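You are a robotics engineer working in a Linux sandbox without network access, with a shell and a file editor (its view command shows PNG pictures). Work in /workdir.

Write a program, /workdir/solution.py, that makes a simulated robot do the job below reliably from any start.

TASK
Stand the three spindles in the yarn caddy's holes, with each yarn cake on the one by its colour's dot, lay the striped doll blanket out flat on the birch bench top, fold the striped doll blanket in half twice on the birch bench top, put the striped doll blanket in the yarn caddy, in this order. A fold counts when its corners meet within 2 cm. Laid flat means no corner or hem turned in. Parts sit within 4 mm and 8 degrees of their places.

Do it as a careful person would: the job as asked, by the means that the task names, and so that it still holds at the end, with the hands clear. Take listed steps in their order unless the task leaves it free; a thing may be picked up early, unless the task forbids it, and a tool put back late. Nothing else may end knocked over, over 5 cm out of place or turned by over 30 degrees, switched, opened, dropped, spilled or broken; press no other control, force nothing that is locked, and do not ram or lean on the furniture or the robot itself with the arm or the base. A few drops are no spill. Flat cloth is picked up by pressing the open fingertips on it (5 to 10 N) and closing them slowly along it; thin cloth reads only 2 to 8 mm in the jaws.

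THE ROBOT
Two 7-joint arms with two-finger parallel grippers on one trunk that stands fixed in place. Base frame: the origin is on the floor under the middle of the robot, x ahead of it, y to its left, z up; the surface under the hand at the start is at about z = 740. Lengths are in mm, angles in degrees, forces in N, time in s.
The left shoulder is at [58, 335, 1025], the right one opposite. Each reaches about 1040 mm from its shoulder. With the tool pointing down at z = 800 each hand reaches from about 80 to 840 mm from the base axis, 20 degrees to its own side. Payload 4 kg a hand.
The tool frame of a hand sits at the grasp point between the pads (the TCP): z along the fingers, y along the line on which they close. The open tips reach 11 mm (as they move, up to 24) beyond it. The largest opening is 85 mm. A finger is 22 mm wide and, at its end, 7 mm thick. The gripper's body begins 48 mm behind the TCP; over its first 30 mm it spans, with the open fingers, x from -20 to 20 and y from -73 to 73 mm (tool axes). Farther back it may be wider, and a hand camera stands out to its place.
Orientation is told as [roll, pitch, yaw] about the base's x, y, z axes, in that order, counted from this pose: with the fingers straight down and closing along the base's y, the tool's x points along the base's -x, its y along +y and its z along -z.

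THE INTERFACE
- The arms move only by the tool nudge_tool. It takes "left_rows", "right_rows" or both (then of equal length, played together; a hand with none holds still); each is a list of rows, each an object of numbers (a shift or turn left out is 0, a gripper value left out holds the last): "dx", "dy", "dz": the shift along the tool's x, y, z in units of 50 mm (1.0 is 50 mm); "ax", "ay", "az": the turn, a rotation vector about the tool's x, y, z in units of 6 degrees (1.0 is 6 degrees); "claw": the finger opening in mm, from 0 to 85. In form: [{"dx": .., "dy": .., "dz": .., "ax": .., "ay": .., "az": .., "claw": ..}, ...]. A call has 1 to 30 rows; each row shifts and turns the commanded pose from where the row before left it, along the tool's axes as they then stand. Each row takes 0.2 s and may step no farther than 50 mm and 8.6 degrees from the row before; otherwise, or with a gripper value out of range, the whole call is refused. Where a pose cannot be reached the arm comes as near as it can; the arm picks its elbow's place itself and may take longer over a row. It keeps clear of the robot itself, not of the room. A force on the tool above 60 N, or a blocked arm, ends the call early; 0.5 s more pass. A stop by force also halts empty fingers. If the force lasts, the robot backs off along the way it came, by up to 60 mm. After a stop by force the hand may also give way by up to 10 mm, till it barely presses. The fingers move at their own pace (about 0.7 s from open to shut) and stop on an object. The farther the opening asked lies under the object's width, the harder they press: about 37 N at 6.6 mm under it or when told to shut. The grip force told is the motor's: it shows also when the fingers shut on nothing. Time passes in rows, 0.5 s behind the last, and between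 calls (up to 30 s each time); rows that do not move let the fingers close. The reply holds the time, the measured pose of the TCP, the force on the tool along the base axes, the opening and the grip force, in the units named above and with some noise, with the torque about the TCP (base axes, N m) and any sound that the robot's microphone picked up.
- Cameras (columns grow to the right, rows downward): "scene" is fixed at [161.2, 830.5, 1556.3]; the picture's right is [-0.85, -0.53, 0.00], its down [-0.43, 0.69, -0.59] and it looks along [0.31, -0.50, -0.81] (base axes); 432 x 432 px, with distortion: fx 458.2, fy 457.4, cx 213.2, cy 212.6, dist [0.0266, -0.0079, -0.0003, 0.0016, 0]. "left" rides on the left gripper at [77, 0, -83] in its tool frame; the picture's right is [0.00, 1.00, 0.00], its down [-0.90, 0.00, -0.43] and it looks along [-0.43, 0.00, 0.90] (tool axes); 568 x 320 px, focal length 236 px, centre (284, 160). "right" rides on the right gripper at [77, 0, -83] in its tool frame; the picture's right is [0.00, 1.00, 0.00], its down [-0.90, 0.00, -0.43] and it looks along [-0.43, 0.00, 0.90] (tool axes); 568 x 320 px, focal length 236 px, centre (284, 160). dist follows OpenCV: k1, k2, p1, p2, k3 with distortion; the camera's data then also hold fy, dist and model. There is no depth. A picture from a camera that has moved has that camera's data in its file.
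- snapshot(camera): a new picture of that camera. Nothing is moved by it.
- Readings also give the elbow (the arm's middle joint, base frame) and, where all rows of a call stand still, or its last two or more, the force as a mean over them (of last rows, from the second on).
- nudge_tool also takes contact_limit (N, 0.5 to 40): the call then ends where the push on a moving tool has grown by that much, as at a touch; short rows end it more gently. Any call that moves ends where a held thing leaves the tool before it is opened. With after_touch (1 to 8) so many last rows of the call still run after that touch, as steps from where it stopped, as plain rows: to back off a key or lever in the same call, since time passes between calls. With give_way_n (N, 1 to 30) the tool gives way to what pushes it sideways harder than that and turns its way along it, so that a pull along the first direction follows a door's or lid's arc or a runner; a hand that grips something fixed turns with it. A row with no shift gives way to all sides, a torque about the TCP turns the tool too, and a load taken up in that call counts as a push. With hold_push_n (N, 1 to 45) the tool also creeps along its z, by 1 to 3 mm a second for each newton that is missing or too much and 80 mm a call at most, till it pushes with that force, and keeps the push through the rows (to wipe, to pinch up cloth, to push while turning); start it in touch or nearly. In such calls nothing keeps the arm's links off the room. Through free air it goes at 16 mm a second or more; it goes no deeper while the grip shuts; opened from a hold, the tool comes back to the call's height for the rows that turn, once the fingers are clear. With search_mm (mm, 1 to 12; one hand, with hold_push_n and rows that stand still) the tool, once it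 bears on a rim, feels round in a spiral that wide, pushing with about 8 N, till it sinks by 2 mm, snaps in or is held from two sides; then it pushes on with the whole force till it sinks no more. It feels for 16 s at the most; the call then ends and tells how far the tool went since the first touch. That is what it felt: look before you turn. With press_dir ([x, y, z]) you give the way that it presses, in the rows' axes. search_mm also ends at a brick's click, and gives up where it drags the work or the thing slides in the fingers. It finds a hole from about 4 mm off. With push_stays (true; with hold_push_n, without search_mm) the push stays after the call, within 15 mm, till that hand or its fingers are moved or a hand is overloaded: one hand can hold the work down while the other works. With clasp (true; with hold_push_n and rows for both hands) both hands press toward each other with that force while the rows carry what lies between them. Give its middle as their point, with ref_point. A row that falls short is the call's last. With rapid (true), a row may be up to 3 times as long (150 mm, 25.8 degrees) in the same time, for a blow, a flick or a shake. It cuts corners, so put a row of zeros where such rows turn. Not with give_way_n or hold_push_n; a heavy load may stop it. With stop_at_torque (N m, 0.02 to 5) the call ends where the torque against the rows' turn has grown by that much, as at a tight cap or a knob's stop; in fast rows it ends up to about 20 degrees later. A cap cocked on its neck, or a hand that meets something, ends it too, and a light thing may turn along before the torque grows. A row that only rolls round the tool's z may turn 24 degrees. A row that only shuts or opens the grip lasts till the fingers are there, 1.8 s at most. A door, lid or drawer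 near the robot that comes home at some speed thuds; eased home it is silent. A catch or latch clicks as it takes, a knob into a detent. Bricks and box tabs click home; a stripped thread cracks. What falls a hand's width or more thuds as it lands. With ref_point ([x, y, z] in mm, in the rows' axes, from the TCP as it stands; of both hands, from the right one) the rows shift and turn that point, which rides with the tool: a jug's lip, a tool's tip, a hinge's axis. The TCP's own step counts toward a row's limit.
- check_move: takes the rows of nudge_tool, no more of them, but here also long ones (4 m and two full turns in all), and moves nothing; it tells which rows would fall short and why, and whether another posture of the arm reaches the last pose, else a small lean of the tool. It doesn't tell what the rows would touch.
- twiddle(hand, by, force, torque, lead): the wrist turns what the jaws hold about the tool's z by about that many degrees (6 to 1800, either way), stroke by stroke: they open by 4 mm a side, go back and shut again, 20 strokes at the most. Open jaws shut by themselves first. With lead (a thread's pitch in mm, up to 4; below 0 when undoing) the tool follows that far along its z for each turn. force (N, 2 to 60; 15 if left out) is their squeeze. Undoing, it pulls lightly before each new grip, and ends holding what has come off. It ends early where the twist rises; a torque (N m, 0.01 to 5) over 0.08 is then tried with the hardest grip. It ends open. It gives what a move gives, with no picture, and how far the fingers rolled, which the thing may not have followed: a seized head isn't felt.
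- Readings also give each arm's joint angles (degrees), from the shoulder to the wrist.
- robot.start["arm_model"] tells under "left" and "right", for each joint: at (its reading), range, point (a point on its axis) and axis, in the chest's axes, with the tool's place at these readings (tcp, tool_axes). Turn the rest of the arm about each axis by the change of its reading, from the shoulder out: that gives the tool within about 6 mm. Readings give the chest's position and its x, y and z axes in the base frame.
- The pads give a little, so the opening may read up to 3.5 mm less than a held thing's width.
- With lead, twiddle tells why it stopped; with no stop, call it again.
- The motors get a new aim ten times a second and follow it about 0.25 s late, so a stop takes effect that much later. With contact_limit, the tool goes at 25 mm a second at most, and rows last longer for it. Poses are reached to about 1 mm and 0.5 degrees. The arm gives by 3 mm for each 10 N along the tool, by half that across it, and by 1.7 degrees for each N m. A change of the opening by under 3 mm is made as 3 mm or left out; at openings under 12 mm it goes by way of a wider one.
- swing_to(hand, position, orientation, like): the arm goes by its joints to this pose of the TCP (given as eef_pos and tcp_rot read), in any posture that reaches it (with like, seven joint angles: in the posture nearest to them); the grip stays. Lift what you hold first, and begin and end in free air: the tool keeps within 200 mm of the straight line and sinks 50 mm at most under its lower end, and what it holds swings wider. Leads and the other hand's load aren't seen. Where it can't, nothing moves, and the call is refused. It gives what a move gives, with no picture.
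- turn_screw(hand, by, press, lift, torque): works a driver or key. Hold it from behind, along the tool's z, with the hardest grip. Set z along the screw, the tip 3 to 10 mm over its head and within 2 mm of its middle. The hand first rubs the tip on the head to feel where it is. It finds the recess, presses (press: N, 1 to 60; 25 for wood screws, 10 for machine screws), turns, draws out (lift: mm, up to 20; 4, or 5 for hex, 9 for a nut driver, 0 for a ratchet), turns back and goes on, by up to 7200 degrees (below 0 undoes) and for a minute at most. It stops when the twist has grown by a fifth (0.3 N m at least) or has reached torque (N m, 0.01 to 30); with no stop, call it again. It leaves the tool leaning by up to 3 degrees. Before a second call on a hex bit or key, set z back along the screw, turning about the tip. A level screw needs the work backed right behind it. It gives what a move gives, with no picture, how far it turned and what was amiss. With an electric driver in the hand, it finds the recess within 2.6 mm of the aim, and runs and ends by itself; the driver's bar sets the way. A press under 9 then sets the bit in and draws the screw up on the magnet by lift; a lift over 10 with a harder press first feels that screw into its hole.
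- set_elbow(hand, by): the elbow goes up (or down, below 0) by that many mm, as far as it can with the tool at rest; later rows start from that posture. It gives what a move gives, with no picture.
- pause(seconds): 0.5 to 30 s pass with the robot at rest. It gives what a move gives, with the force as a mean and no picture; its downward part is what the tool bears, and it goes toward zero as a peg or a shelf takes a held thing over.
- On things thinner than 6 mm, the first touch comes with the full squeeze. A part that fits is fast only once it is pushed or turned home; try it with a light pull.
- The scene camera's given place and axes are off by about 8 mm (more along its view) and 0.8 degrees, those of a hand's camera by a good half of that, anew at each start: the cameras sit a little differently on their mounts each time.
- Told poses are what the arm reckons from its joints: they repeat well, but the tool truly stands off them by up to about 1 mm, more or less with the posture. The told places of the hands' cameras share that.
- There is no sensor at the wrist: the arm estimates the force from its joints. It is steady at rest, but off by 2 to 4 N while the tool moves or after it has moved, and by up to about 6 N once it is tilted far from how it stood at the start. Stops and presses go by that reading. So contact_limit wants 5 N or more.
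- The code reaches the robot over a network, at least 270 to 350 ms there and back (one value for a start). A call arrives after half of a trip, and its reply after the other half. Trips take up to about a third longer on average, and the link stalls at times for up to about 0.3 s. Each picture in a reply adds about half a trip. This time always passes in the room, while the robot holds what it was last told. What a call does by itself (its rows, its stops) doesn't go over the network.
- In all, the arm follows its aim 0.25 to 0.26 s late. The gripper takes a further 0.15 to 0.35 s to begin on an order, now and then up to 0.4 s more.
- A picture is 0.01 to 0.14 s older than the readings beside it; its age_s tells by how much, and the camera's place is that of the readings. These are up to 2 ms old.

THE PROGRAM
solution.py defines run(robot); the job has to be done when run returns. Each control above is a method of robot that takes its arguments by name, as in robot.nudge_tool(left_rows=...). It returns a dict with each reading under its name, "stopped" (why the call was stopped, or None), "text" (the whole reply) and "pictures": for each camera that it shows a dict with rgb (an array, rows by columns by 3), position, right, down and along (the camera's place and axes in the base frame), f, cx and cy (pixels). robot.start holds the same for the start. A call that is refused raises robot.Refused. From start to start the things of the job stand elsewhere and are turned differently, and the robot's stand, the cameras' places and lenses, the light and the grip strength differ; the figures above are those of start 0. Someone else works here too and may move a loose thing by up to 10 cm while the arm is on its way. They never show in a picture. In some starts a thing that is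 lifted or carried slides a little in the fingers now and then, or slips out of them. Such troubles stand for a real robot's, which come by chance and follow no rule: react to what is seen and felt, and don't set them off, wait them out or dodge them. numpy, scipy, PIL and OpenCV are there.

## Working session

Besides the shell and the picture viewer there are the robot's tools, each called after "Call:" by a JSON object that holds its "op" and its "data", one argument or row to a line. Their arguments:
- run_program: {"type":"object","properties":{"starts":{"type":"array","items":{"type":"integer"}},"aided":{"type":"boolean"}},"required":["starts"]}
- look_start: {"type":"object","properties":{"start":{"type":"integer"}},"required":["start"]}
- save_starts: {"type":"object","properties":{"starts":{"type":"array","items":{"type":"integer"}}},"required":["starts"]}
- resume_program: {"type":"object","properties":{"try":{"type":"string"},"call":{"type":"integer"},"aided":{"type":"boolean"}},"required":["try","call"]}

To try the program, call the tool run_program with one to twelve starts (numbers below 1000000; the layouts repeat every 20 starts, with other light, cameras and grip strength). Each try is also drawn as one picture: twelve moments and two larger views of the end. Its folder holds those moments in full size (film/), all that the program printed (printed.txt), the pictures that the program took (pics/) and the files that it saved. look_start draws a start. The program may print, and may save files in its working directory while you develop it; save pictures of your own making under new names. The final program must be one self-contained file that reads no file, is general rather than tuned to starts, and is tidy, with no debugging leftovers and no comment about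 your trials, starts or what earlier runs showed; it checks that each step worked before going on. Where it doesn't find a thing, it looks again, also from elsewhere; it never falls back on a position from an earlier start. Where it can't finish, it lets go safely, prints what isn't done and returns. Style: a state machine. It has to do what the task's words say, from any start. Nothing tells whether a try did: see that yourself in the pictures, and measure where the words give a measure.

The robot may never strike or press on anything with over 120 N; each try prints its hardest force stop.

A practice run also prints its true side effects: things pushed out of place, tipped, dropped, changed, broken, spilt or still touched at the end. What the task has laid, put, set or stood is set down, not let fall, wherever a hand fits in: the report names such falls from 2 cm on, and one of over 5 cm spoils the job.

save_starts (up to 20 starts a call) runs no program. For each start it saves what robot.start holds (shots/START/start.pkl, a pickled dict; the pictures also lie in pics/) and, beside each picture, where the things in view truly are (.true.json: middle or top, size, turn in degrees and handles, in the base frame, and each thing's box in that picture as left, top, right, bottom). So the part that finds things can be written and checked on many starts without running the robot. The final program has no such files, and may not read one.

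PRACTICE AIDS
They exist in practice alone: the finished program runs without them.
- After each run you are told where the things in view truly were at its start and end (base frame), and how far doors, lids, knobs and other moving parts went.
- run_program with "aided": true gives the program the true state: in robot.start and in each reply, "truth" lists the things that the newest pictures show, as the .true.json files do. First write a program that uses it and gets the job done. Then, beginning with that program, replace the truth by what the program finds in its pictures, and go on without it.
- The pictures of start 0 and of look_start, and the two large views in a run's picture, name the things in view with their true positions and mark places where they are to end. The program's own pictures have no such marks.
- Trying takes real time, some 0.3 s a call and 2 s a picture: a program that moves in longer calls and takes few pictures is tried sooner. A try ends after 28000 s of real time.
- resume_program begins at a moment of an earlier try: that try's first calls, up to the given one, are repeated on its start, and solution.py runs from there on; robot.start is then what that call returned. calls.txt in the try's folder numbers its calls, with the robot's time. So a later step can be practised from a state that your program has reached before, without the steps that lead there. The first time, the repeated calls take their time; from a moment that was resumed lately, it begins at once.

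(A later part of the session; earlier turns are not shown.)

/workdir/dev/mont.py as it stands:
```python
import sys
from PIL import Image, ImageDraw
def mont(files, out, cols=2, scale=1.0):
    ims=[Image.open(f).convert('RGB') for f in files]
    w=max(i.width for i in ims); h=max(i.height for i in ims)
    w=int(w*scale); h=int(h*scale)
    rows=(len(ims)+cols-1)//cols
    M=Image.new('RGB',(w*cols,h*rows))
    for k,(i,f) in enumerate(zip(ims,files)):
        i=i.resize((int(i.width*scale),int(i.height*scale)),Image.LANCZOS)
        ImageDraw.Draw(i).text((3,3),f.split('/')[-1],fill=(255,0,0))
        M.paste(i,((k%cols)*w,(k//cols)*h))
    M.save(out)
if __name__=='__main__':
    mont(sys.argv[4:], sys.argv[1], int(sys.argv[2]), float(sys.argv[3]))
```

```bash
cd /workdir && cat src/c_parts.py src/d_caddy.py
```

```text
# ---------------------------------------------------------------- spindles and cakes in pictures

SPINDLE_LENGTH, SPINDLE_RADIUS, TENON_LENGTH, TENON_RADIUS = 85.0, 5.5, 18.0, 4.0
SPINDLE_TINT = np.float32([0, -3, 2])
SPINDLE_TOP = BLOCK_TOP + SPINDLE_LENGTH - TENON_LENGTH
CAKE_RADIUS, CAKE_HEIGHT = 27.0, 40.0


def dark_band(profile, widths, play):
    """The dark band near the middle of a profile (0.5 mm a sample) with the sharpest edges: offset and weaker edge."""
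    places = (np.arange(len(profile)) - (len(profile) - 1) / 2) * 0.5
    profile = ndimage.grey_opening(profile, 13)
    offset, width = np.meshgrid(np.arange(-play, play + 0.05, 0.1), widths)
    rises = [np.interp(offset + side * (width / 2 + 1.2), places, profile)
             - np.interp(offset + side * (width / 2 - 1.2), places, profile) for side in (1, -1)]
    best = np.unravel_index((rises[0] + rises[1]).argmax(), offset.shape)
    return offset[best], min(rises[0][best], rises[1][best])


def fit_spindle(view, middle, angle):
    """Refine a lying spindle: its middle and the bearing of its tenon, or None where it is none."""
    shaft, tenon = 2 * SPINDLE_RADIUS + np.arange(0.25, 2.3, 0.25), 2 * TENON_RADIUS + np.arange(0, 1.3, 0.25)
    stations = np.array([-18, -6, 6, 18])
    for play in (5, 2, 1):
        plan = Plan(view, middle, middle[2], 64, 0.5, angle)
        along, across = np.moveaxis((plan.points - middle[:2]) @ plan.axes.T, -1, 0)
        light = np.sqrt(plan.rgb[..., 1] / np.median(plan.rgb[..., 1][(abs(across) < 14) & (abs(along) < 40)]))

        def section(station):
            return light[abs(along[:, 0] - station) < 5].mean(0)

        offsets, edges = np.array([dark_band(section(station), shaft, play) for station in stations]).T
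        slide, end_edge = dark_band(light[:, abs(across[0]) < 2.5].mean(1), SPINDLE_LENGTH + np.arange(-1, 10, 0.5),
                                    3 * play)
        slope, offset = np.polyfit(stations, offsets, 1)
        middle, angle = middle + at([slide, offset] @ plan.axes, 0), angle + math.degrees(slope)
    ahead, behind = (dark_band(section(end), tenon, 0.8)[1] - dark_band(section(end), shaft, 0.8)[1] for end in (32, -32))
    body, beside = (abs(along) < 38) & (abs(across) < 3), (abs(along) < 38) & (abs(abs(across) - 12) < 3)
    red, green, blue = np.median(plan.log[body], 0) - np.percentile(plan.log[beside], 70, axis=0)
    log('   spindle?', middle, round(angle, 1), round(plan.seen[body].mean(), 2), (np.r_[edges, end_edge, ahead, behind, red, green, blue] * 100).astype(int))  #DBG
    if (plan.seen[body].all() and min(end_edge, edges.min()) > 0.06 and abs(ahead - behind) > 0.04
            and green < -0.2 and blue > green and abs(red - green) < 0.3):
        return middle, angle + (180 if behind > ahead else 0)
    return None


def lying_spindles(view, middle, reach, floor_at):
    """Spindles that lie around a point: middle and bearing of the tenon.  floor_at tells the height under a point."""
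    level, hits = TRAY_FLOOR + SPINDLE_RADIUS, []
    for angle in range(0, 180, 10):
        plan = Plan(view, middle, level, reach, 1.5, angle)
        tint = cv2.blur(plan.log @ SPINDLE_TINT, (3, 15))
        ridge = (tint - np.maximum(np.roll(tint, 7, 1), np.roll(tint, -7, 1))) * plan.seen
        stretch = np.minimum(ridge, np.minimum(np.roll(ridge, 16, 0), np.roll(ridge, -16, 0)))
        beyond = np.maximum(np.maximum(np.roll(ridge, 38, 0), np.roll(ridge, -38, 0)), 0)
        score = cv2.blur(stretch - 0.5 * beyond, (1, 9))
        hits += [(float(plan.read(score, place)), place, angle) for place in plan.peaks(score, 0.2, 9, 5)]
    found, tried = [], []
    for _, place, angle in sorted(hits, key=lambda hit: -hit[0]):
        if len(tried) < 10 and all(gap_to_segment(place, *ends) > 7 for ends in tried):
            tried.append((place - 40 * toward(angle), place + 40 * toward(angle)))
            fit = fit_spindle(view, view.on_level(view.pixels(at(place, level)), floor_at(place) + SPINDLE_RADIUS), angle)
            if fit and all(norm(fit[0] - other) > 8 for other, _ in found):
                found.append(fit)
    return found


def yarn_mask(view, colours, kind):
    """Where colours, given as logs, are those of one yarn."""
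    red, green, blue = np.moveaxis(colours, -1, 0)
    if kind == 'blue':
        return blue - red > 0.3
    if kind == 'pink':
        return (red - green > 0.25) & (blue > green + 0.03)
    wood = np.percentile((view.log[..., 0] - view.log[..., 2])[view.clear > 0], 65)
    return (red - blue < wood - 0.13) & (abs(red - green) < 0.25) & (blue - red < 0.15)


def cake_core(view, colour, top, play):
    """The middle of an upright cake's top, looked for near a place; None where it is not there."""
    plan = Plan(view, top, top[2], play + 22, 0.5)
    spot = spot_middle(plan, f'{colour} core', play)
    if spot is None:
        return None
    ring = (abs(np.linalg.norm(plan.points - spot, axis=-1) - 16) < 4) & plan.seen
    share = yarn_mask(view, plan.log[ring], colour).mean()
    log('   cake?', colour, spot, round(share, 2))  #DBG
    return at(spot, top[2]) if share > 0.85 else None


def upright_cake(view, colour, middle, reach, floor_at):
    """The middle of the top of a cake that stands around a point, or None."""
    level = TRAY_FLOOR + CAKE_HEIGHT
    plan = Plan(view, middle, level, reach)
    yarn = plan.ring_mean(yarn_mask(view, plan.log, colour).astype(np.float32), 12, 20)
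    for place in plan.peaks(mark_contrast(plan, f'{colour} core') * (yarn > 0.6), 0.25, 12, 4):
        top = cake_core(view, colour, view.on_level(view.pixels(at(place, level)), floor_at(place) + CAKE_HEIGHT), 3)
        if top is not None:
            return top
    return None


def spindle_stands(view, hole):
    """Whether a dark upright shaft shows over a hole."""
    side = at(left_of(unit(hole - view.place[:2])), 0)
    shaft = np.array([at(hole, z) for z in np.arange(BLOCK_TOP + 8, SPINDLE_TOP - 8, 4)])
    green = view.log[..., 1]
    inside = np.min([view.read(green, shaft + offset * side) for offset in (-3.5, 3.5)], axis=0)
    outside = np.max([view.read(green, shaft + offset * side) for offset in (-9, 9)], axis=0)
    log('   stands?', np.round(outside - inside, 1))  #DBG
    return np.mean(outside - inside > 0.2) > 0.7


def cake_sits(view, hole, colour):
    """Whether a cake of this colour shows round the spindle in a hole."""
    plan = Plan(view, hole, BLOCK_TOP + CAKE_HEIGHT, 24)
    ring = (abs(np.linalg.norm(plan.points - hole, axis=-1) - 17) < 4) & plan.seen
    log('   sits?', colour, ring.sum(), yarn_mask(view, plan.log[ring], colour).mean())  #DBG
    return ring.sum() > 300 and yarn_mask(view, plan.log[ring], colour).mean() > 0.7


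def column(middle, radius, low, high):
    """Points on an upright cylinder."""
    count = max(4, round(radius * 0.8))
    return np.array([at(middle[:2] + radius * toward(360 * step / count), z)
                     for step in range(count) for z in np.arange(high, low, -8.0)])


def rod(middle, angle):
    """Points on a lying spindle."""
    return np.array([middle + at(along * toward(angle) + across * toward(angle + 90), 2)
                     for along in np.linspace(-42, 42, 12) for across in (-5, 5)])


# ---------------------------------------------------------------- setting up the caddy

SURVEYS = ((450, 500), (450, 250), (600, 700), (300, 700), (650, 400))
HAND = 'left'
SPINDLE_TILT, SPINDLE_OPENING = 10.0, 34.0
CAKE_OPENING = 74.0


class CaddyWork:
    """The states that stand the spindles in their holes and put the cakes on them."""

    def __init__(self, body, eyes):
        self.body, self.eyes = body, eyes
        self.caddy = None
        self.spindle_in = [False] * 3
        self.cake_on = [False] * 3
        self.spindles, self.cakes = [], {}
        self.held = None

    def find(self):
        """Find the caddy and, on its marks, how the camera sits."""
        for middle in SURVEYS:
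            view = self.eyes.look_at(HAND, at(middle, BLOCK_TOP), 430)
            caddy = find_caddy(view, middle, 380)
            if caddy:
                break
        else:
            raise Setback('the caddy does not show')
        sightings = []
        for twist, distance in ((135, 200), (70, 250), (-70, 200), (-135, 250)):
            view = self.eyes.look_at(HAND, at(caddy.point(0, -18), BLOCK_TOP), distance, twist)
            seen = find_caddy(view, caddy.origin, 160)
            if seen:
                sightings.append((view, read_marks(view, seen)))
        if sum(len(marks) >= 4 for _, marks in sightings) < 3:
            raise Setback("the caddy's marks do not show well")
        self.eyes.align([view for view, _ in sightings])
        self.caddy, mount, miss = fit_caddy(caddy, sightings, np.zeros(6))
        log('caddy', self.caddy.origin, round(self.caddy.angle, 1), 'mount', mount, 'miss %.2f' % miss, 'offset', self.eyes.offset)  #DBG
        if miss > 0.6:
            raise Setback('the views of the caddy disagree')
        self.eyes.mount[HAND] = mount
        return self.inspect

    def track(self, view):
        """Follow the caddy, should it have been moved.  Returns whether its marks show."""
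        marks = read_marks(view, self.caddy)
        if len(marks) < 2:
            return False
        caddy, _, miss = fit_caddy(self.caddy, [(view, marks)])
        moved = max(norm(caddy.hole(index) - self.caddy.hole(index)) for index in range(3))
        log('   track', len(marks), 'moved %.1f miss %.2f' % (moved, miss))  #DBG
        if miss < 1.5 and moved > 2.5:
            self.caddy = caddy
        return miss < 1.5

    def inspect(self):
        """Look over the caddy and choose what comes next."""
        if all(self.cake_on):
            return None
        view = self.eyes.look_at(HAND, at(self.caddy.point(0, -125), TRAY_FLOOR), 390)
        if not self.track(view):
            return self.find
        middle = self.caddy.point(0, -150)
        self.spindles = lying_spindles(view, middle, 260, self.caddy.floor_at)
        self.cakes = {}
        for colour, done in zip(self.caddy.colours, self.cake_on):
            top = None if done else upright_cake(view, colour, middle, 260, self.caddy.floor_at)
            if top is not None:
                self.cakes[colour] = top
        log('inspect', self.spindles, self.cakes)  #DBG
        return self.pick_cake if all(self.spindle_in) else self.pick_spindle

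    def obstacles(self, without=None):
        """Points on the caddy and on the things in and around it, but for the thing at one place."""
        things = [(top, column(top, CAKE_RADIUS, top[2] - CAKE_HEIGHT, top[2])) for top in self.cakes.values()]
        things += [(middle, rod(middle, angle)) for middle, angle in self.spindles]
        for index in range(3):
            hole = self.caddy.hole(index)
            if self.spindle_in[index]:
                things.append((hole, column(hole, SPINDLE_RADIUS, BLOCK_TOP, SPINDLE_TOP)))
            if self.cake_on[index]:
                things.append((hole, column(hole, CAKE_RADIUS, BLOCK_TOP, BLOCK_TOP + CAKE_HEIGHT)))
        return np.vstack([self.caddy.solid()]
                         + [points for place, points in things if without is None or norm(place[:2] - without[:2]) > 6])

    # ---- spindles

    @staticmethod
    def spindle_grasp(middle, angle):
        """The pose that takes a lying spindle near its head, and the place of its tenon's end in the tool's frame."""
        axis = at(toward(angle), 0)
        lowest = np.array([11.0, 0.0, tip_reach(2 * SPINDLE_RADIUS)])
        tool = holding(lowest, middle - 34 * axis - (SPINDLE_RADIUS - 0.6) * UP, angle + 180, -SPINDLE_TILT)
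        return tool, (middle + SPINDLE_LENGTH / 2 * axis - tool[:3]) @ axes_of(tool)

    def plan_spindle(self):
        """The spindle, hole and heading that leave the arm and the hand the most room."""
        chain, choices = self.body.chain[HAND], []
        for middle, angle in self.spindles:
            grasp, end = self.spindle_grasp(middle, angle)
            room = hand_clearance(grasp, SPINDLE_OPENING, self.obstacles(middle))
            if room > 1 and chain.ease(grasp) > 1:
                choices.append((min(room, 8) + chain.ease(grasp) / 4, middle, angle, grasp, end))
        if not choices:
            raise Setback('no spindle can be taken')
        _, middle, angle, grasp, end = max(choices, key=lambda choice: choice[0])
        grasp = self.body.unwound(HAND, grasp)
        empty = [index for index in range(3) if not self.spindle_in[index]]
        plans, points = [], self.obstacles(middle)
        for index, heading in itertools.product(empty, range(0, 360, 10)):
            hole = self.caddy.hole(index)
            seat = holding(end, at(hole, BLOCK_TOP - TENON_LENGTH), heading, 90 - SPINDLE_TILT)
            room = hand_clearance(seat, SPINDLE_OPENING, points)
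            ease = chain.ease(seat) if room > 3 else -30
            if ease > 3:
                behind = sum((self.caddy.hole(other) - hole) @ toward(heading) < -20 for other in empty)
                turn = abs(wrap(chain.twist(seat)) - chain.twist(grasp))
                plans.append((min(ease, 18) + min(room, 12) + 4 * behind - turn / 30, index, heading, seat))
        for _, index, heading, seat in sorted(plans, key=lambda plan: -plan[0]):
            if self.body.route_ease(HAND, at_height(grasp, 900), at_height(seat, 900), 900) > 1:
                log('plan spindle', middle, 'hole', index, 'heading', heading, 'score', _, 'ease', chain.ease(grasp), chain.ease(seat), 'room', hand_clearance(seat, SPINDLE_OPENING, points))  #DBG
                return middle, angle, index, heading
        raise Setback('no hole can be reached with a spindle')

    def pick_spindle(self):
        body = self.body
        middle, angle, index, heading = self.plan_spindle()
        grasp, _ = self.spindle_grasp(middle, angle)
        body.travel(HAND, shifted(grasp, at(35 * toward(angle), 80)), opening=85)
        body.raise_elbow(HAND)
        fit = fit_spindle(self.eyes.look(HAND), middle, angle)
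        if fit is None or abs(wrap(fit[1] - angle)) > 10:
            raise Setback('the spindle is not where it was seen')
        grasp, end = self.spindle_grasp(*fit)
        body.go(HAND, np.r_[shifted(grasp, 45 * UP), SPINDLE_OPENING])
        body.go(HAND, shifted(grasp, 6 * UP), contact_limit=12)
        body.settle(HAND, grasp)
        body.grip(0, HAND)
        log('TRUTH', truth('caddy spindle'))  #DBG
        self.held = index, heading, end
        body.go(HAND, shifted(grasp, 50 * UP))
        if abs(body.opening(HAND) - 10) > 3:
            raise Setback('the fingers hold no spindle')
        self.eyes.look(HAND)  #DBG
        return self.stand_spindle

    def stand_spindle(self):
        body = self.body
        index, heading, end = self.held

        def over_hole(height):
            return holding(end, at(self.caddy.hole(index), BLOCK_TOP + height), heading, 90 - SPINDLE_TILT)

        body.travel(HAND, shifted(over_hole(70), at(-60 * toward(heading), 0)), 905)
        body.raise_elbow(HAND)
        self.track(self.eyes.look(HAND))
        body.go(HAND, over_hole(70), over_hole(5))
        body.settle(HAND, over_hole(3))
        self.eyes.look(HAND)  #DBG
        self.seat(over_hole(-TENON_LENGTH))
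        self.eyes.look(HAND)  #DBG
        body.grip(SPINDLE_OPENING, HAND)
        body.go(HAND, over_hole(20), np.r_[shifted(over_hole(50), at(-70 * toward(heading), 0)), 85])
        self.spindle_in[index] = spindle_stands(self.eyes.look(HAND), self.caddy.hole(index))
        log('TRUTH', self.spindle_in, self.caddy.hole(index), truth('caddy spindle'))  #DBG
        return self.inspect

    def seat(self, goal):
        """Lower what is held until it is home; where it meets a rim, feel round for the way in."""
        body = self.body
        body.move({HAND: [goal]}, pace=1.5, contact_limit=8)
        if body.measured(HAND)[2] > goal[2] + 3:
            down = (-UP @ axes_of(goal)).tolist()
            body.reading = body.robot.nudge_tool(**{f'{HAND}_rows': [{}] * 5}, hold_push_n=10, search_mm=5, press_dir=down)
            body.follow(HAND)
            log(body.reading['text'][-500:])  #DBG
        log('   seat', body.measured(HAND) - goal)  #DBG

    # ---- cakes

    def plan_cake(self):
        """The cake, the way to take it and the heading to set it down with that leave the most room."""
        chain, plans = self.body.chain[HAND], []
        index = next((index for index, colour in enumerate(self.caddy.colours) if colour in self.cakes), None)
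        if index is None:
            raise Setback('no cake shows')
        top, hole = self.cakes[self.caddy.colours[index]], self.caddy.hole(index)
        twist = chain.twist(self.body.aim[HAND])

        def options(place, tilt, without):
            points = self.obstacles(without)
            for heading in range(0, 360, 15):
                tool = pose(place - 5 * UP, heading, tilt)
                room = hand_clearance(tool, CAKE_OPENING, points)
                ease = min(chain.ease(tool), chain.ease(at_height(tool, 910))) if room > 2 else -30
                if ease > 3:
                    yield min(ease, 16) + 2 * min(room, 8), wrap(chain.twist(tool)), heading

        for tilt in (0, -12, 12, -24):
            for take, put in itertools.product(options(top, tilt, top), options(at(hole, BLOCK_TOP + CAKE_HEIGHT), tilt, hole)):
                turns = abs(take[1] - twist) / 40 + abs(put[1] - take[1]) / 15
                plans.append((take[0] + put[0] - turns - abs(tilt) / 2, tilt, take[2], put[2]))
            if plans and max(plans)[0] > 54:
                break
        if not plans:
            raise Setback('the cake cannot be taken')
        log('plan cake', index, max(plans))  #DBG
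        return index, *max(plans)[1:]

    def pick_cake(self):
        body = self.body
        index, tilt, heading, put_heading = self.plan_cake()
        colour = self.caddy.colours[index]
        body.travel(HAND, pose(self.cakes[colour] + at(-35 * toward(heading), 75), heading, tilt), opening=85)
        body.raise_elbow(HAND)
        top = cake_core(self.eyes.look(HAND), colour, self.cakes[colour], 8)
        if top is None:
            raise Setback('the cake is not where it was seen')
        grasp = pose(top - 5 * UP, heading, tilt)
        body.go(HAND, np.r_[shifted(grasp, 40 * UP), CAKE_OPENING])
        body.go(HAND, shifted(grasp, 3 * UP), contact_limit=12)
        body.settle(HAND, grasp)
        body.grip(40, HAND)
        self.held = index, put_heading, tilt, 5 * UP @ axes_of(grasp)
        log('  core', cake_core(self.eyes.look(HAND), colour, top, 8), top)  #DBG
        body.go(HAND, shifted(grasp, 50 * UP))
        if abs(body.opening(HAND) - 52) > 6:
            raise Setback('the fingers hold no cake')
        del self.cakes[colour]
        return self.thread_cake

    def thread_cake(self):
        body = self.body
        index, heading, tilt, top = self.held

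        def over_hole(bottom):
            return holding(top, at(self.caddy.hole(index), bottom + CAKE_HEIGHT), heading, tilt)

        body.travel(HAND, over_hole(SPINDLE_TOP + 15), SPINDLE_TOP + 15 + CAKE_HEIGHT)
        body.raise_elbow(HAND)
        body.settle(HAND, over_hole(SPINDLE_TOP + 3))
        view = self.eyes.look(HAND)
        log('  core', cake_core(view, self.caddy.colours[index], at(self.caddy.hole(index), SPINDLE_TOP + 3 + CAKE_HEIGHT), 8), self.caddy.hole(index))  #DBG
        self.seat(over_hole(BLOCK_TOP))
        body.grip(CAKE_OPENING, HAND)
        body.go(HAND, over_hole(SPINDLE_TOP), np.r_[shifted(over_hole(SPINDLE_TOP + 20), at(-40 * toward(heading), 0)), 85])
        self.cake_on[index] = cake_sits(self.eyes.look(HAND), self.caddy.hole(index), self.caddy.colours[index])
        log('TRUTH', self.cake_on, self.caddy.hole(index), truth('yarn cake'))  #DBG
        return self.inspect
```

```bash
cd /workdir && cat src/z_dev.py dev/r1.py dev/off.py dev/mk.sh dev/lg.sh && cat dev/cl.py && cat dev/base1.py | head -150
```

```text
# ======== development only
import time as _time, pickle as _pickle, builtins as _b
np.set_printoptions(precision=1, suppress=True, linewidth=220)
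_LOG = open('log.txt', 'w')
def log(*a):
    _b.print(*a, file=_LOG, flush=True)
class _Proxy:
    def __init__(s, r):
        s._r = r; s.Refused = r.Refused; s.start = dict(r.start); s.n = 0; s.t0 = _time.time(); s.last = r.start; s.truth = r.start.get('truth'); s.shots = []
        if 'left_eef_pos' not in s.start: s.start.update(r.pause(seconds=0.5)); s.last = s.start
        s.start.setdefault('arm_model', _ARM); s.start.setdefault('chest position', [0, 0, 1024.7])
    def __getattr__(s, name):
        def call(**kw):
            t = _time.time()
            try: out = getattr(s._r, name)(**kw)
            except s._r.Refused as e:
                log('   !! refused', name, str(e)[:200]); raise
            s.n += 1
            if 'truth' in out: s.truth = out['truth']
            if 'left_eef_pos' in out:
                s.last = out
                hs = [h for h in HANDS if h + '_rows' in kw or kw.get('hand') == h] or ['left']
                for h in hs:
                    ax = Rotation.from_euler('xyz', out[h + '_tcp_rot'], degrees=True).as_matrix() @ TOLD_ZERO
                    log('   #%d %s %s' % (s.n, name[:5], h[0]), pose_from(out[h + '_eef_pos'], ax), 'F', np.array(out[h + '_force']), 'o', out[h + '_opening'], round(out[h + '_finger_force']),
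                        'q', np.round(out[h + '_joint angles']).astype(int), 't%.0f/%.0f' % (out['t'], _time.time() - s.t0), (out['stopped'] or '')[:150], 'SHORT' if 'out of reach' in out['text'] else '',
                        *[l[:200] for l in out['text'].split('\n') if 'sound' in l.lower() or 'heard' in l.lower()])
            elif name == 'snapshot':
                log('   #%d snap %s' % (s.n, kw['camera']))
                c = kw['camera']
                s.shots.append(dict(n=s.n, camera=c, truth=out.get('truth'), **{k: s.last.get(c + '_' + k) for k in ('eef_pos', 'tcp_rot', 'opening')}))
                _pickle.dump(s.shots, open('shots.pkl', 'wb'))
            return out
        return call
_run = run
def run(robot):
    global PX
    PX = _Proxy(robot)
    try: _run(PX)
    except Exception:
        import traceback; log(traceback.format_exc()); _b.print(traceback.format_exc()[-600:])
def truth(name):
    return [t if 'blanket' in name else (t['centre'], t['yaw'], t['tilt']) for t in (PX.truth or []) if t['name'] == name and 'centre' in t]
_ARM = {'left': {'at': [-17.81, 12.12, 21.39, 85.73, -4.41, 82.93, -140.68], 'range': [[-175.0, 175.0], [-126.0, 126.0], [-175.0, 175.0], [2.0, 145.0], [-175.0, 175.0], [-117.0, 117.0], [-175.0, 175.0]], 'point': [[60.0, 330.0, -128.4], [58.4, 335.1, 0.0], [98.5, 354.7, 205.7], [144.5, 363.3, 410.9], [308.6, 489.3, 384.9], [390.0, 555.8, 372.0], [390.2, 555.8, 204.5]], 'axis': [[0.0, 0.0, -1.0], [-0.3058, 0.9521, 0.0], [0.1999, 0.0642, 0.9777], [-0.6243, 0.7774, 0.0766], [0.7679, 0.6287, -0.1223], [-0.6335, 0.7738, 0.0003], [0.0004, 0.0007, -1.0]], 'slides': [False, False, False, False, False, False, False], 'tcp': [390.3, 555.9, 62.5], 'tool_axes': [[-1.0, 0.0003, -0.0004], [0.0003, 1.0, 0.0007], [0.0004, 0.0007, -1.0]]},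 'right': {'at': [53.64, 29.46, 1.87, 76.62, -0.92, 74.01, 128.25], 'range': [[-175.0, 175.0], [-126.0, 126.0], [-175.0, 175.0], [2.0, 145.0], [-175.0, 175.0], [-117.0, 117.0], [-175.0, 175.0]], 'point': [[60.0, -330.0, -128.4], [64.3, -333.2, 0.0], [130.8, -253.7, 183.2], [187.1, -166.4, 366.3], [306.1, -5.2, 308.5], [369.0, 74.8, 279.2], [368.8, 74.7, 111.7]], 'axis': [[0.0, 0.0, 1.0], [-0.8053, 0.5928, 0.0], [-0.2915, -0.396, -0.8707], [-0.788, 0.6154, -0.0161], [-0.595, -0.7546, 0.2767], [-0.7854, 0.619, -0.0007], [0.0002, 0.0014, 1.0]], 'slides': [False, False, False, False, False, False, False], 'tcp': [368.8, 74.5, -30.3], 'tool_axes': [[-1.0, -0.0002, 0.0002], [-0.0002, 1.0, -0.0014], [-0.0002, -0.0014, -1.0]]}}
def run(robot):
    body = Body(robot); eyes = Eyes(body); work = CaddyWork(body, eyes)
    body.travel('right', pose([330, -330, 1080], 40), 1000)
    state = work.find; fails = 0
    while state and fails < 3:
        log('STATE', state.__name__)
        try: state = state()
        except Setback as e:
            log('SETBACK', e); fails += 1
            body.move({'left': [at_height(body.aim['left'], max(900, body.aim['left'][2]))]})
            state = work.inspect if work.caddy else work.find
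import pickle,json,glob,time,sys,os
for _f in sorted(glob.glob('/workdir/src/[a-y]_*.py')): exec(open(_f).read())
np.set_printoptions(precision=1,suppress=True,linewidth=200)
def log(*a): pass
def load(run,mount=None):
    shots=pickle.load(open(run+'/shots.pkl','rb')); files=[f for f in sorted(glob.glob(run+'/pics/*.png')) if '/000_' not in f]
    files=files[-len(shots):]
    out=[]
    for s,f in zip(shots,files):
        d=json.load(open(f[:-4]+'.json')); d['rgb']=cv2.imread(f)[...,::-1]
        if s['camera']=='scene': continue
        ax=Rotation.from_euler('xyz',s['tcp_rot'],degrees=True).as_matrix()@TOLD_ZERO
        v=View(d,pose_from(s['eef_pos'],ax),s['opening'],np.zeros(6) if mount is None else mount[s['camera']]); v.file=f; v.hand=s['camera']; v.truth=s['truth']; v.n=s['n']; out.append(v)
    return out
def tile(ims,out='/workdir/tmp/m.png',cols=4,h=None):
    ims=[np.clip(i,0,255).astype(np.uint8) for i in ims]
    ims=[np.dstack([i]*3) if i.ndim==2 else i for i in ims]
    if h: ims=[cv2.resize(i,(int(i.shape[1]*h/i.shape[0]),h),interpolation=cv2.INTER_AREA if h<i.shape[0] else cv2.INTER_LINEAR) for i in ims]
    H=max(i.shape[0] for i in ims); W=max(i.shape[1] for i in ims); R=-(-len(ims)//cols)
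    M=np.zeros((R*H,cols*W,3),np.uint8)
    for k,i in enumerate(ims): M[k//cols*H:k//cols*H+i.shape[0],k%cols*W:k%cols*W+i.shape[1]]=i
    cv2.imwrite(out,M[...,::-1])
cat src/[a-w]_*.py dev/$1 src/z_dev.py > solution.py; python3 -m py_compile solution.py
#!/bin/bash
# usage: lg.sh rundir [grep -v pattern]
sed -e 's/\.0\b//g' -e 's/  */ /g' -e 's/\[ /[/g' -e 's/ \]/]/g' -e 's/array//g' -e 's/np.float64//g' -e 's/\(\.[0-9][0-9]\)[0-9]*/\1/g' $1/log.txt | grep -v "${2:-snap\|spindle?\|cake?}" | cut -c1-${W:-200}
def tip(o):
    return float(np.interp(o, [0, 20, 40, 50, 60, 70, 85], [24, 23.7, 22, 20.5, 18.5, 16, 11]))
def unit(v):
    return np.array(v, float) / np.linalg.norm(v)
def cam_to(v):
    """tool pointing down with the camera on side v"""
    return rpy(0, 0, math.degrees(math.atan2(v[1], v[0])) + 180)
def P(xy, z):
    return np.array([xy[0], xy[1], z], float)
def pinch2(b, T, o=40, dz=1, rate=6, snap=True):
    b.path([{h: (P(p, 800), R, o) for h, (p, R) in T.items()}])
    b.path([{h: (P(p, 740 + tip(o) + dz), R, o) for h, (p, R) in T.items()}], step=15)
    if snap: b.snap(*T)
    b.path([{h: (P(p, 740 + tip(c) + dz), R, c) for h, (p, R) in T.items()} for c in list(np.arange(o - rate, 0, -rate)) + [0]])
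    b.raw(**{h + '_rows': [{'claw': 0}] for h in T})
    if snap: b.snap(*T)
    b.cloth()
def getc(b):
    b.snap('scene'); return b.cloth(b.last)
def pinch3(b, T, n, o=40, inner=34, dz=1, rate=4, snap=False):
    """T: hand -> (point on the hem, R); n: outward normal; the inner finger stays put"""
    def at(c, z=None):
        return {h: (P(p - n * (inner - c / 2), 740 + tip(c) + dz if z is None else z), R, c) for h, (p, R) in T.items()}
    b.path([at(o, 800)])
    b.path([at(o)], step=15)
    if snap: b.snap(*T)
    w = [at(c) for c in np.arange(o - rate, 11, -rate)]
    last = {h: (v[0], v[1], 0) for h, v in at(5).items()}
    b.path(w + [last])
    b.raw(**{h + '_rows': [{'claw': 0}] for h in T})
    if snap: b.snap(*T)
    b.cloth()
def spread(b):
    C = b.cloth()
    D = np.linalg.norm(C[:, None] - C[None], axis=2); D2 = np.linalg.norm(C[:, None, :2] - C[None, :, :2], axis=2)
    print('   SPREAD 3d %.1f 2d %.1f' % (D.max(), D2.max()))
def carry(b, e, n, length, cam, o=50, inner=40, dz=3, rel=782):
    T = {'left': (np.array(e, float), cam_to(cam))}; n = np.array(n, float)
    def at(*sz, **kw):
        b.path([{h: (P(p - s * n, z), R) for h, (p, R) in T.items()} for s, z in sz], step=25); spread(b)
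    b.sw('left', P(e, 900), T['left'][1])
    pinch3(b, T, n, o=o, inner=inner, dz=dz, snap=True)
    at((inner + 5, 810), (inner + 40, 870), (length - 20, 950)); b.snap('scene', 'left')
    at((length - 20, 775 + length - inner), (length - 50, 750 + length - inner), (inner + 15, 810), (inner - 5, rel)); b.snap('scene', 'left')
    b.raw(left_rows=[{'claw': 60}]); spread(b)
    at((inner - 5, 900)); b.snap('scene', 'left')
def rolled(R, n, phi):
    ax = np.array([-n[1], n[0], 0.])
    return Rot.from_rotvec(ax * math.radians(phi)).as_matrix() @ R
def tips_pose(e, n, R, o, phi, inner, z):
    Rr = rolled(R, n, phi); n3 = np.array([n[0], n[1], 0.]); c, s = math.cos(math.radians(phi)), math.sin(math.radians(phi))
    ev = n3 * c + np.array([0, 0, -s]); zt = Rr[:, 2]
    off = zt * tip(o) - ev * o / 2
    low = (zt * tip(o) + ev * (o / 2 + 6.5))[2]
    p = P(np.array(e) - n * inner - off[:2], z - low)
    return p, Rr
def carry2(b, e, n, length, cam, sched, inner=40, z=739, rel=746, hold=None):
    n = unit(n); R = cam_to(cam); h = 'left'; e = np.array(e, float)
    o, phi = sched[0]
    b.sw(h, P(e, 900), R)
    p, Rr = tips_pose(e, n, R, o, phi, inner, z)
    b.path([{h: (p + [0, 0, 40], Rr, o)}]); b.path([{h: (p, Rr, o)}], step=15)
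    b.path([{h: (*tips_pose(e, n, R, max(o, 8), phi, inner, z), o)} for o, phi in sched[1:]])
    b.raw(left_rows=[{'claw': 0}]); b.snap(h); spread(b)
    hold = sched[-1][1] if hold is None else hold
    def at(*sz):
        b.path([{h: tips_pose(e, n, R, 12, hold, s, zz)} for s, zz in sz], step=25); spread(b)
    at((inner + 5, 785), (inner + 40, 845), (length - 20, 930)); b.snap('scene', 'left')
    at((length - 20, 755 + length - inner), (length - 50, 730 + length - inner), (inner + 15, 785), (inner - 10, rel))
    b.raw(left_rows=[{'claw': 50}]); spread(b)
    at((inner - 50, rel + 15), (inner - 50, 880)); b.snap('scene', 'left')
S1 = [(56, 10), (52, 11), (48, 12), (44, 13), (40, 14), (36, 15), (32, 17), (28, 19), (24, 21), (20, 23), (16, 25), (0, 25)]
import time, math, pickle, builtins
_LOG=open('log.txt','w')
def print(*a):
    builtins.print(*a,file=_LOG,flush=True)
import numpy as np
import cv2
from scipy.spatial.transform import Rotation as Rot
np.set_printoptions(precision=1, suppress=True, linewidth=200)
R0 = np.diag([-1.0, 1.0, -1.0])
def rpy(r, p, y):
    return Rot.from_euler('xyz', [r, p, y], degrees=True).as_matrix() @ R0
def to_rpy(R):
    return Rot.from_matrix(R @ R0.T).as_euler('xyz', degrees=True)
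def pose_of(st, h):
    return np.array(st[h + '_eef_pos'], float), rpy(*st[h + '_tcp_rot'])
def nsteps(p0, Ra, p1, Rb, step, turn=8):
    return max(1, math.ceil(np.linalg.norm(p1 - p0) / step), math.ceil(np.degrees(Rot.from_matrix(Ra.T @ Rb).magnitude()) / turn))
def rows_between(p0, Ra, p1, Rb, n):
    rv = Rot.from_matrix(Ra.T @ Rb).as_rotvec()
    rows = []
    R = Ra.copy()
    for i in range(n):
        d = R.T @ (p1 - p0) / n / 50
        a = np.degrees(rv) / n / 6
        rows.append(dict(dx=d[0], dy=d[1], dz=d[2], ax=a[0], ay=a[1], az=a[2]))
        R = R @ Rot.from_rotvec(rv / n).as_matrix()
    return [{k: float(v) for k, v in r.items()} for r in rows]
class B:
    def __init__(s, robot):
        s.r = robot; s.st = robot.start
        if 'left_eef_pos' not in s.st: s.st = robot.pause(seconds=0.5)
        s.cmd = {h: pose_of(s.st, h) for h in ('left', 'right')}
    def sync(s, h):
        s.cmd[h] = pose_of(s.st, h)
    def show(s, tag, hs):
        for h in hs:
            p, R = pose_of(s.st, h)
            print(tag, h, 'at', p, to_rpy(R), 'err', p - s.cmd[h][0], 'F', s.st[h + '_force'], 'open', s.st[h + '_opening'], s.st[h + '_finger_force'], (s.st['stopped'] or '')[:70], 't', s.st['t'], 'q', np.round(s.st[h+'_joint angles']).astype(int), 'el', int(s.st[h+'_elbow'][2]))
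    def path(s, ways, step=40, turn=8, claw=None, tag='go', **kw):
        """ways: list of {hand: (p, R[, claw])}"""
        hs = list(ways[0]); rows = {h: [] for h in hs}
        for w in ways:
            tg = {h: (np.array(w[h][0], float), s.cmd[h][1] if w[h][1] is None else w[h][1]) for h in hs}
            n = max(nsteps(*s.cmd[h], *tg[h], step, turn) for h in hs)
            for h in hs:
                rr = rows_between(*s.cmd[h], *tg[h], n)
                c = w[h][2] if len(w[h]) > 2 else claw
                if c is not None:
                    for r in rr: r['claw'] = float(c)
                rows[h] += rr; s.cmd[h] = tg[h]
        t = time.time()
        for i in range(0, len(rows[hs[0]]), 30):
            s.st = s.r.nudge_tool(**{h + '_rows': rows[h][i:i + 30] for h in hs}, **kw)
            if s.st['stopped']: break
        s.show(tag + ' (%.1fs)' % (time.time() - t), hs)
        for h in hs:
            if s.st['stopped'] or np.linalg.norm(pose_of(s.st, h)[0] - s.cmd[h][0]) > 5: s.sync(h)
        return s.st
    def go(s, h, p, R=None, **kw):
        return s.path([{h: (p, R)}], **kw)
    def go2(s, pl, pr, Rl=None, Rr=None, **kw):
        return s.path([{'left': (pl, Rl), 'right': (pr, Rr)}], **kw)
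    def by(s, h, d, **kw):
        return s.go(h, s.cmd[h][0] + d, **kw)
    def raw(s, tag='raw', **kw):
        t = time.time()
        s.st = s.r.nudge_tool(**kw)
        hs = [h for h in ('left', 'right') if h + '_rows' in kw]
        s.show(tag + ' (%.1fs)' % (time.time() - t), hs)
        return s.st
    def swing(s, h, p, R, like=None):
        t = time.time()
        kw = {} if like is None else dict(like=[float(x) for x in like])
        s.st = s.r.swing_to(hand=h, position=[float(x) for x in p], orientation=[float(x) for x in to_rpy(R)], **kw)
        s.cmd[h] = (np.array(p, float), R)
        s.show('swing (%.1fs)' % (time.time() - t), [h])
    def snap(s, *cs):
        for c in cs: r = s.r.snapshot(camera=c)
        s.last = r
        return r
    def cloth(s, st=None):
        for t in (st or s.st).get('truth', []):
            if t['name'] == 'striped doll blanket':
                print('  cloth', {k: v for k, v in t.items() if k not in ('name', 'box')})
                return np.array(t['own_corners'])
    def sw(s, h, p, R):
        if not hasattr(s, 'ch'):
            s.ch = {k: Chain(ARM[k], np.array([0, 0, 1024.7])) for k in ('left', 'right')}
        qs = s.ch[h].postures(np.array(p, float), R)
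        print('  like', np.round(qs[0]))
        s.swing(h, p, R, like=qs[0])
```

```bash
cd /workdir && ls shots | head -30; ls shots/0 shots/0/pics; cat shots/0/pics/*scene.true.json | head -c 3500; ls runs/019_start0 runs/019_start0/pics runs/008_start17
```

```text
0
1
10
11
12
13
14
15
16
17
18
19
2
3
4
5
6
7
8
9
shots/0:
pics
start.pkl

shots/0/pics:
000_left.json
000_left.png
000_left.true.json
000_right.json
000_right.png
000_right.true.json
000_scene.json
000_scene.png
000_scene.true.json
{"time_s": 0.0, "things": [{"name": "caddy spindle", "centre": [491.0, 494.0, 752.0], "size": [11.0, 11.0, 85.0], "yaw": 91.0, "tilt": 90, "foot_top_z": [746.0, 757.0], "box": [149, 251, 186, 273]}, {"name": "yarn cake", "centre": [397.0, 552.0, 766.0], "size": [54.0, 51.0, 40.0], "yaw": -89.0, "tilt": 0, "foot_top_z": [746.0, 786.0], "box": [174, 287, 204, 320]}, {"name": "caddy spindle", "centre": [490.0, 554.0, 752.0], "size": [11.0, 11.0, 85.0], "yaw": 91.0, "tilt": 90, "foot_top_z": [746.0, 757.0], "box": [134, 273, 169, 296]}, {"name": "yarn cake", "centre": [395.0, 632.0, 766.0], "size": [54.0, 51.0, 40.0], "yaw": -89.0, "tilt": 0, "foot_top_z": [746.0, 786.0], "box": [149, 322, 181, 357]}, {"name": "caddy spindle", "centre": [489.0, 614.0, 752.0], "size": [11.0, 11.0, 85.0], "yaw": 91.0, "tilt": 90, "foot_top_z": [746.0, 757.0], "box": [112, 297, 150, 321]}, {"name": "yarn cake", "centre": [398.0, 472.0, 766.0], "size": [54.0, 51.0, 40.0], "yaw": -89.0, "tilt": 0, "foot_top_z": [746.0, 786.0], "box": [198, 256, 225, 288]}, {"name": "striped doll blanket", "centre": [447.0, 171.0, 765.0], "corners": [[353.0, 84.0, 749.0], [394.0, 24.0, 744.0], [507.0, 199.0, 743.0], [466.0, 267.0, 776.0]], "top_z": 812.0, "own_corners": [[462.0, 152.0, 743.0], [462.0, 260.0, 743.0], [402.0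, 236.0, 758.0], [377.0, 44.0, 743.0]], "lies_open": 0.26, "box": [226, 139, 316, 194]}, {"name": "birch bench top", "top": [635.0, 455.0, 740.0], "size": [1230.0, 780.0], "yaw": -90.0}, {"name": "yarn caddy", "top": [446.0, 553.0, 746.0], "size": [240.0, 226.0], "yaw": 91.0}, {"name": "yarn caddy", "centre": [402.0, 552.0, 756.0], "size": [256.0, 330.0, 32.0], "yaw": 91.0, "tilt": 0, "foot_top_z": [740.0, 772.0], "box": [74, 232, 297, 417]}, {"name": "orange jumper", "centre": [663.0, -137.0, 769.0], "corners": [[593.0, -64.0, 750.0], [561.0, -205.0, 742.0], [767.0, -147.0, 745.0], [696.0, -52.0, 770.0]], "top_z": 846.0, "own_corners": [[769.0, -144.0, 744.0], [565.0, -207.0, 743.0], [609.0, -148.0, 743.0], [660.0, -86.0, 743.0]], "lies_open": 0.17, "neck": [694.0, -191.0, 741.0], "box": [221, 43, 291, 95]}]}runs/008_start17:
calls.txt
film
film.png
log.txt
pics
printed.txt
solution.py

runs/019_start0:
calls.txt
film
film.png
log.txt
pics
printed.txt
shots.pkl
solution.py

runs/019_start0/pics:
000_left.json
000_left.png
000_right.json
000_right.png
000_scene.json
000_scene.png
004_left.json
004_left.png
006_left.json
006_left.png
009_left.json
009_left.png
012_left.json
012_left.png
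014_left.json
014_left.png
017_left.json
017_left.png
021_left.json
021_left.png
024_left.json
024_left.png
026_left.json
026_left.png
030_right.json
030_right.png
033_right.json
033_right.png
```

```bash
cd /workdir && python3 dev/mont.py tmp/m.png 3 1.0 runs/019_start{0,3,4}/pics/030_right.png runs/019_start{9,14,18}/pics/030_right.png runs/019_start{0,3,4}/pics/033_right.png runs/019_start{9,14,18}/pics/033_right.png; ls runs/008_start17/pics runs/011_start17/pics | grep png | tr '\n' ' '
```

```text
054_right.png 055_scene.png 058_left.png 059_right.png 063_left.png 064_right.png 066_left.png 067_right.png 071_scene.png 072_left.png 073_right.png 080_scene.png 081_left.png 082_right.png 085_scene.png 086_left.png 087_right.png 089_scene.png 090_right.png 095_scene.png 108_scene.png 109_left.png 114_left.png 117_left.png 120_scene.png 121_left.png 123_scene.png 124_left.png 127_scene.png 128_left.png Traceback (most recent call last):
  File "/workdir/dev/mont.py", line 15, in <module>
    mont(sys.argv[4:], sys.argv[1], int(sys.argv[2]), float(sys.argv[3]))
    ~~~~^^^^^^^^^^^^^^^^^^^^^^^^^^^^^^^^^^^^^^^^^^^^^^^^^^^^^^^^^^^^^^^^^
  File "/workdir/dev/mont.py", line 4, in mont
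    ims=[Image.open(f).convert('RGB') for f in files]
         ~~~~~~~~~~^^^
    fp = builtins.open(filename, "rb")
FileNotFoundError: [Errno 2] No such file or directory: 'runs/019_start3/pics/030_right.png'
```

View /workdir/tmp/m.png

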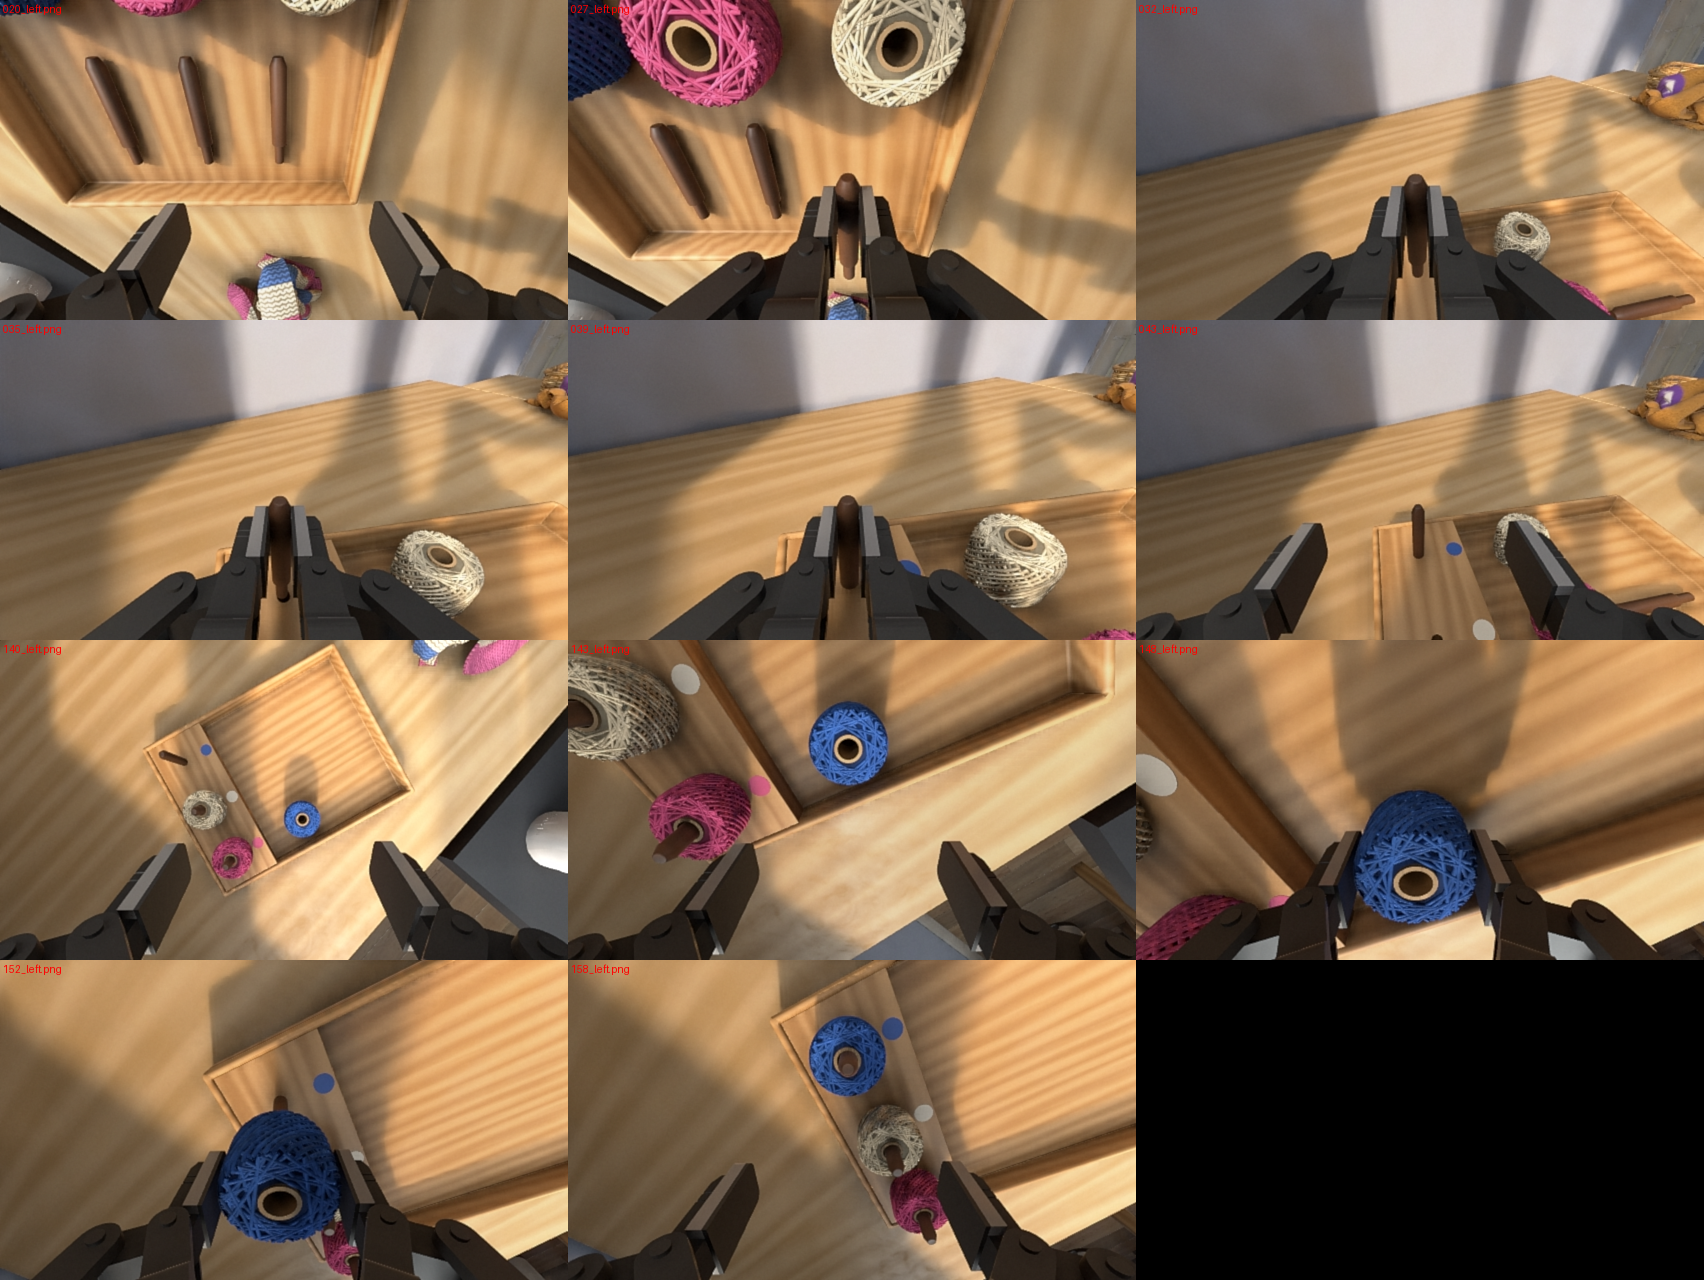

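```bash
cd /workdir && python3 dev/mont.py tmp/m.png 3 1.0 $(for s in 0 3 4 9 14 18; do ls runs/019_start$s/pics/*right.png | tail -2; done)
```

```text
(no output)
```

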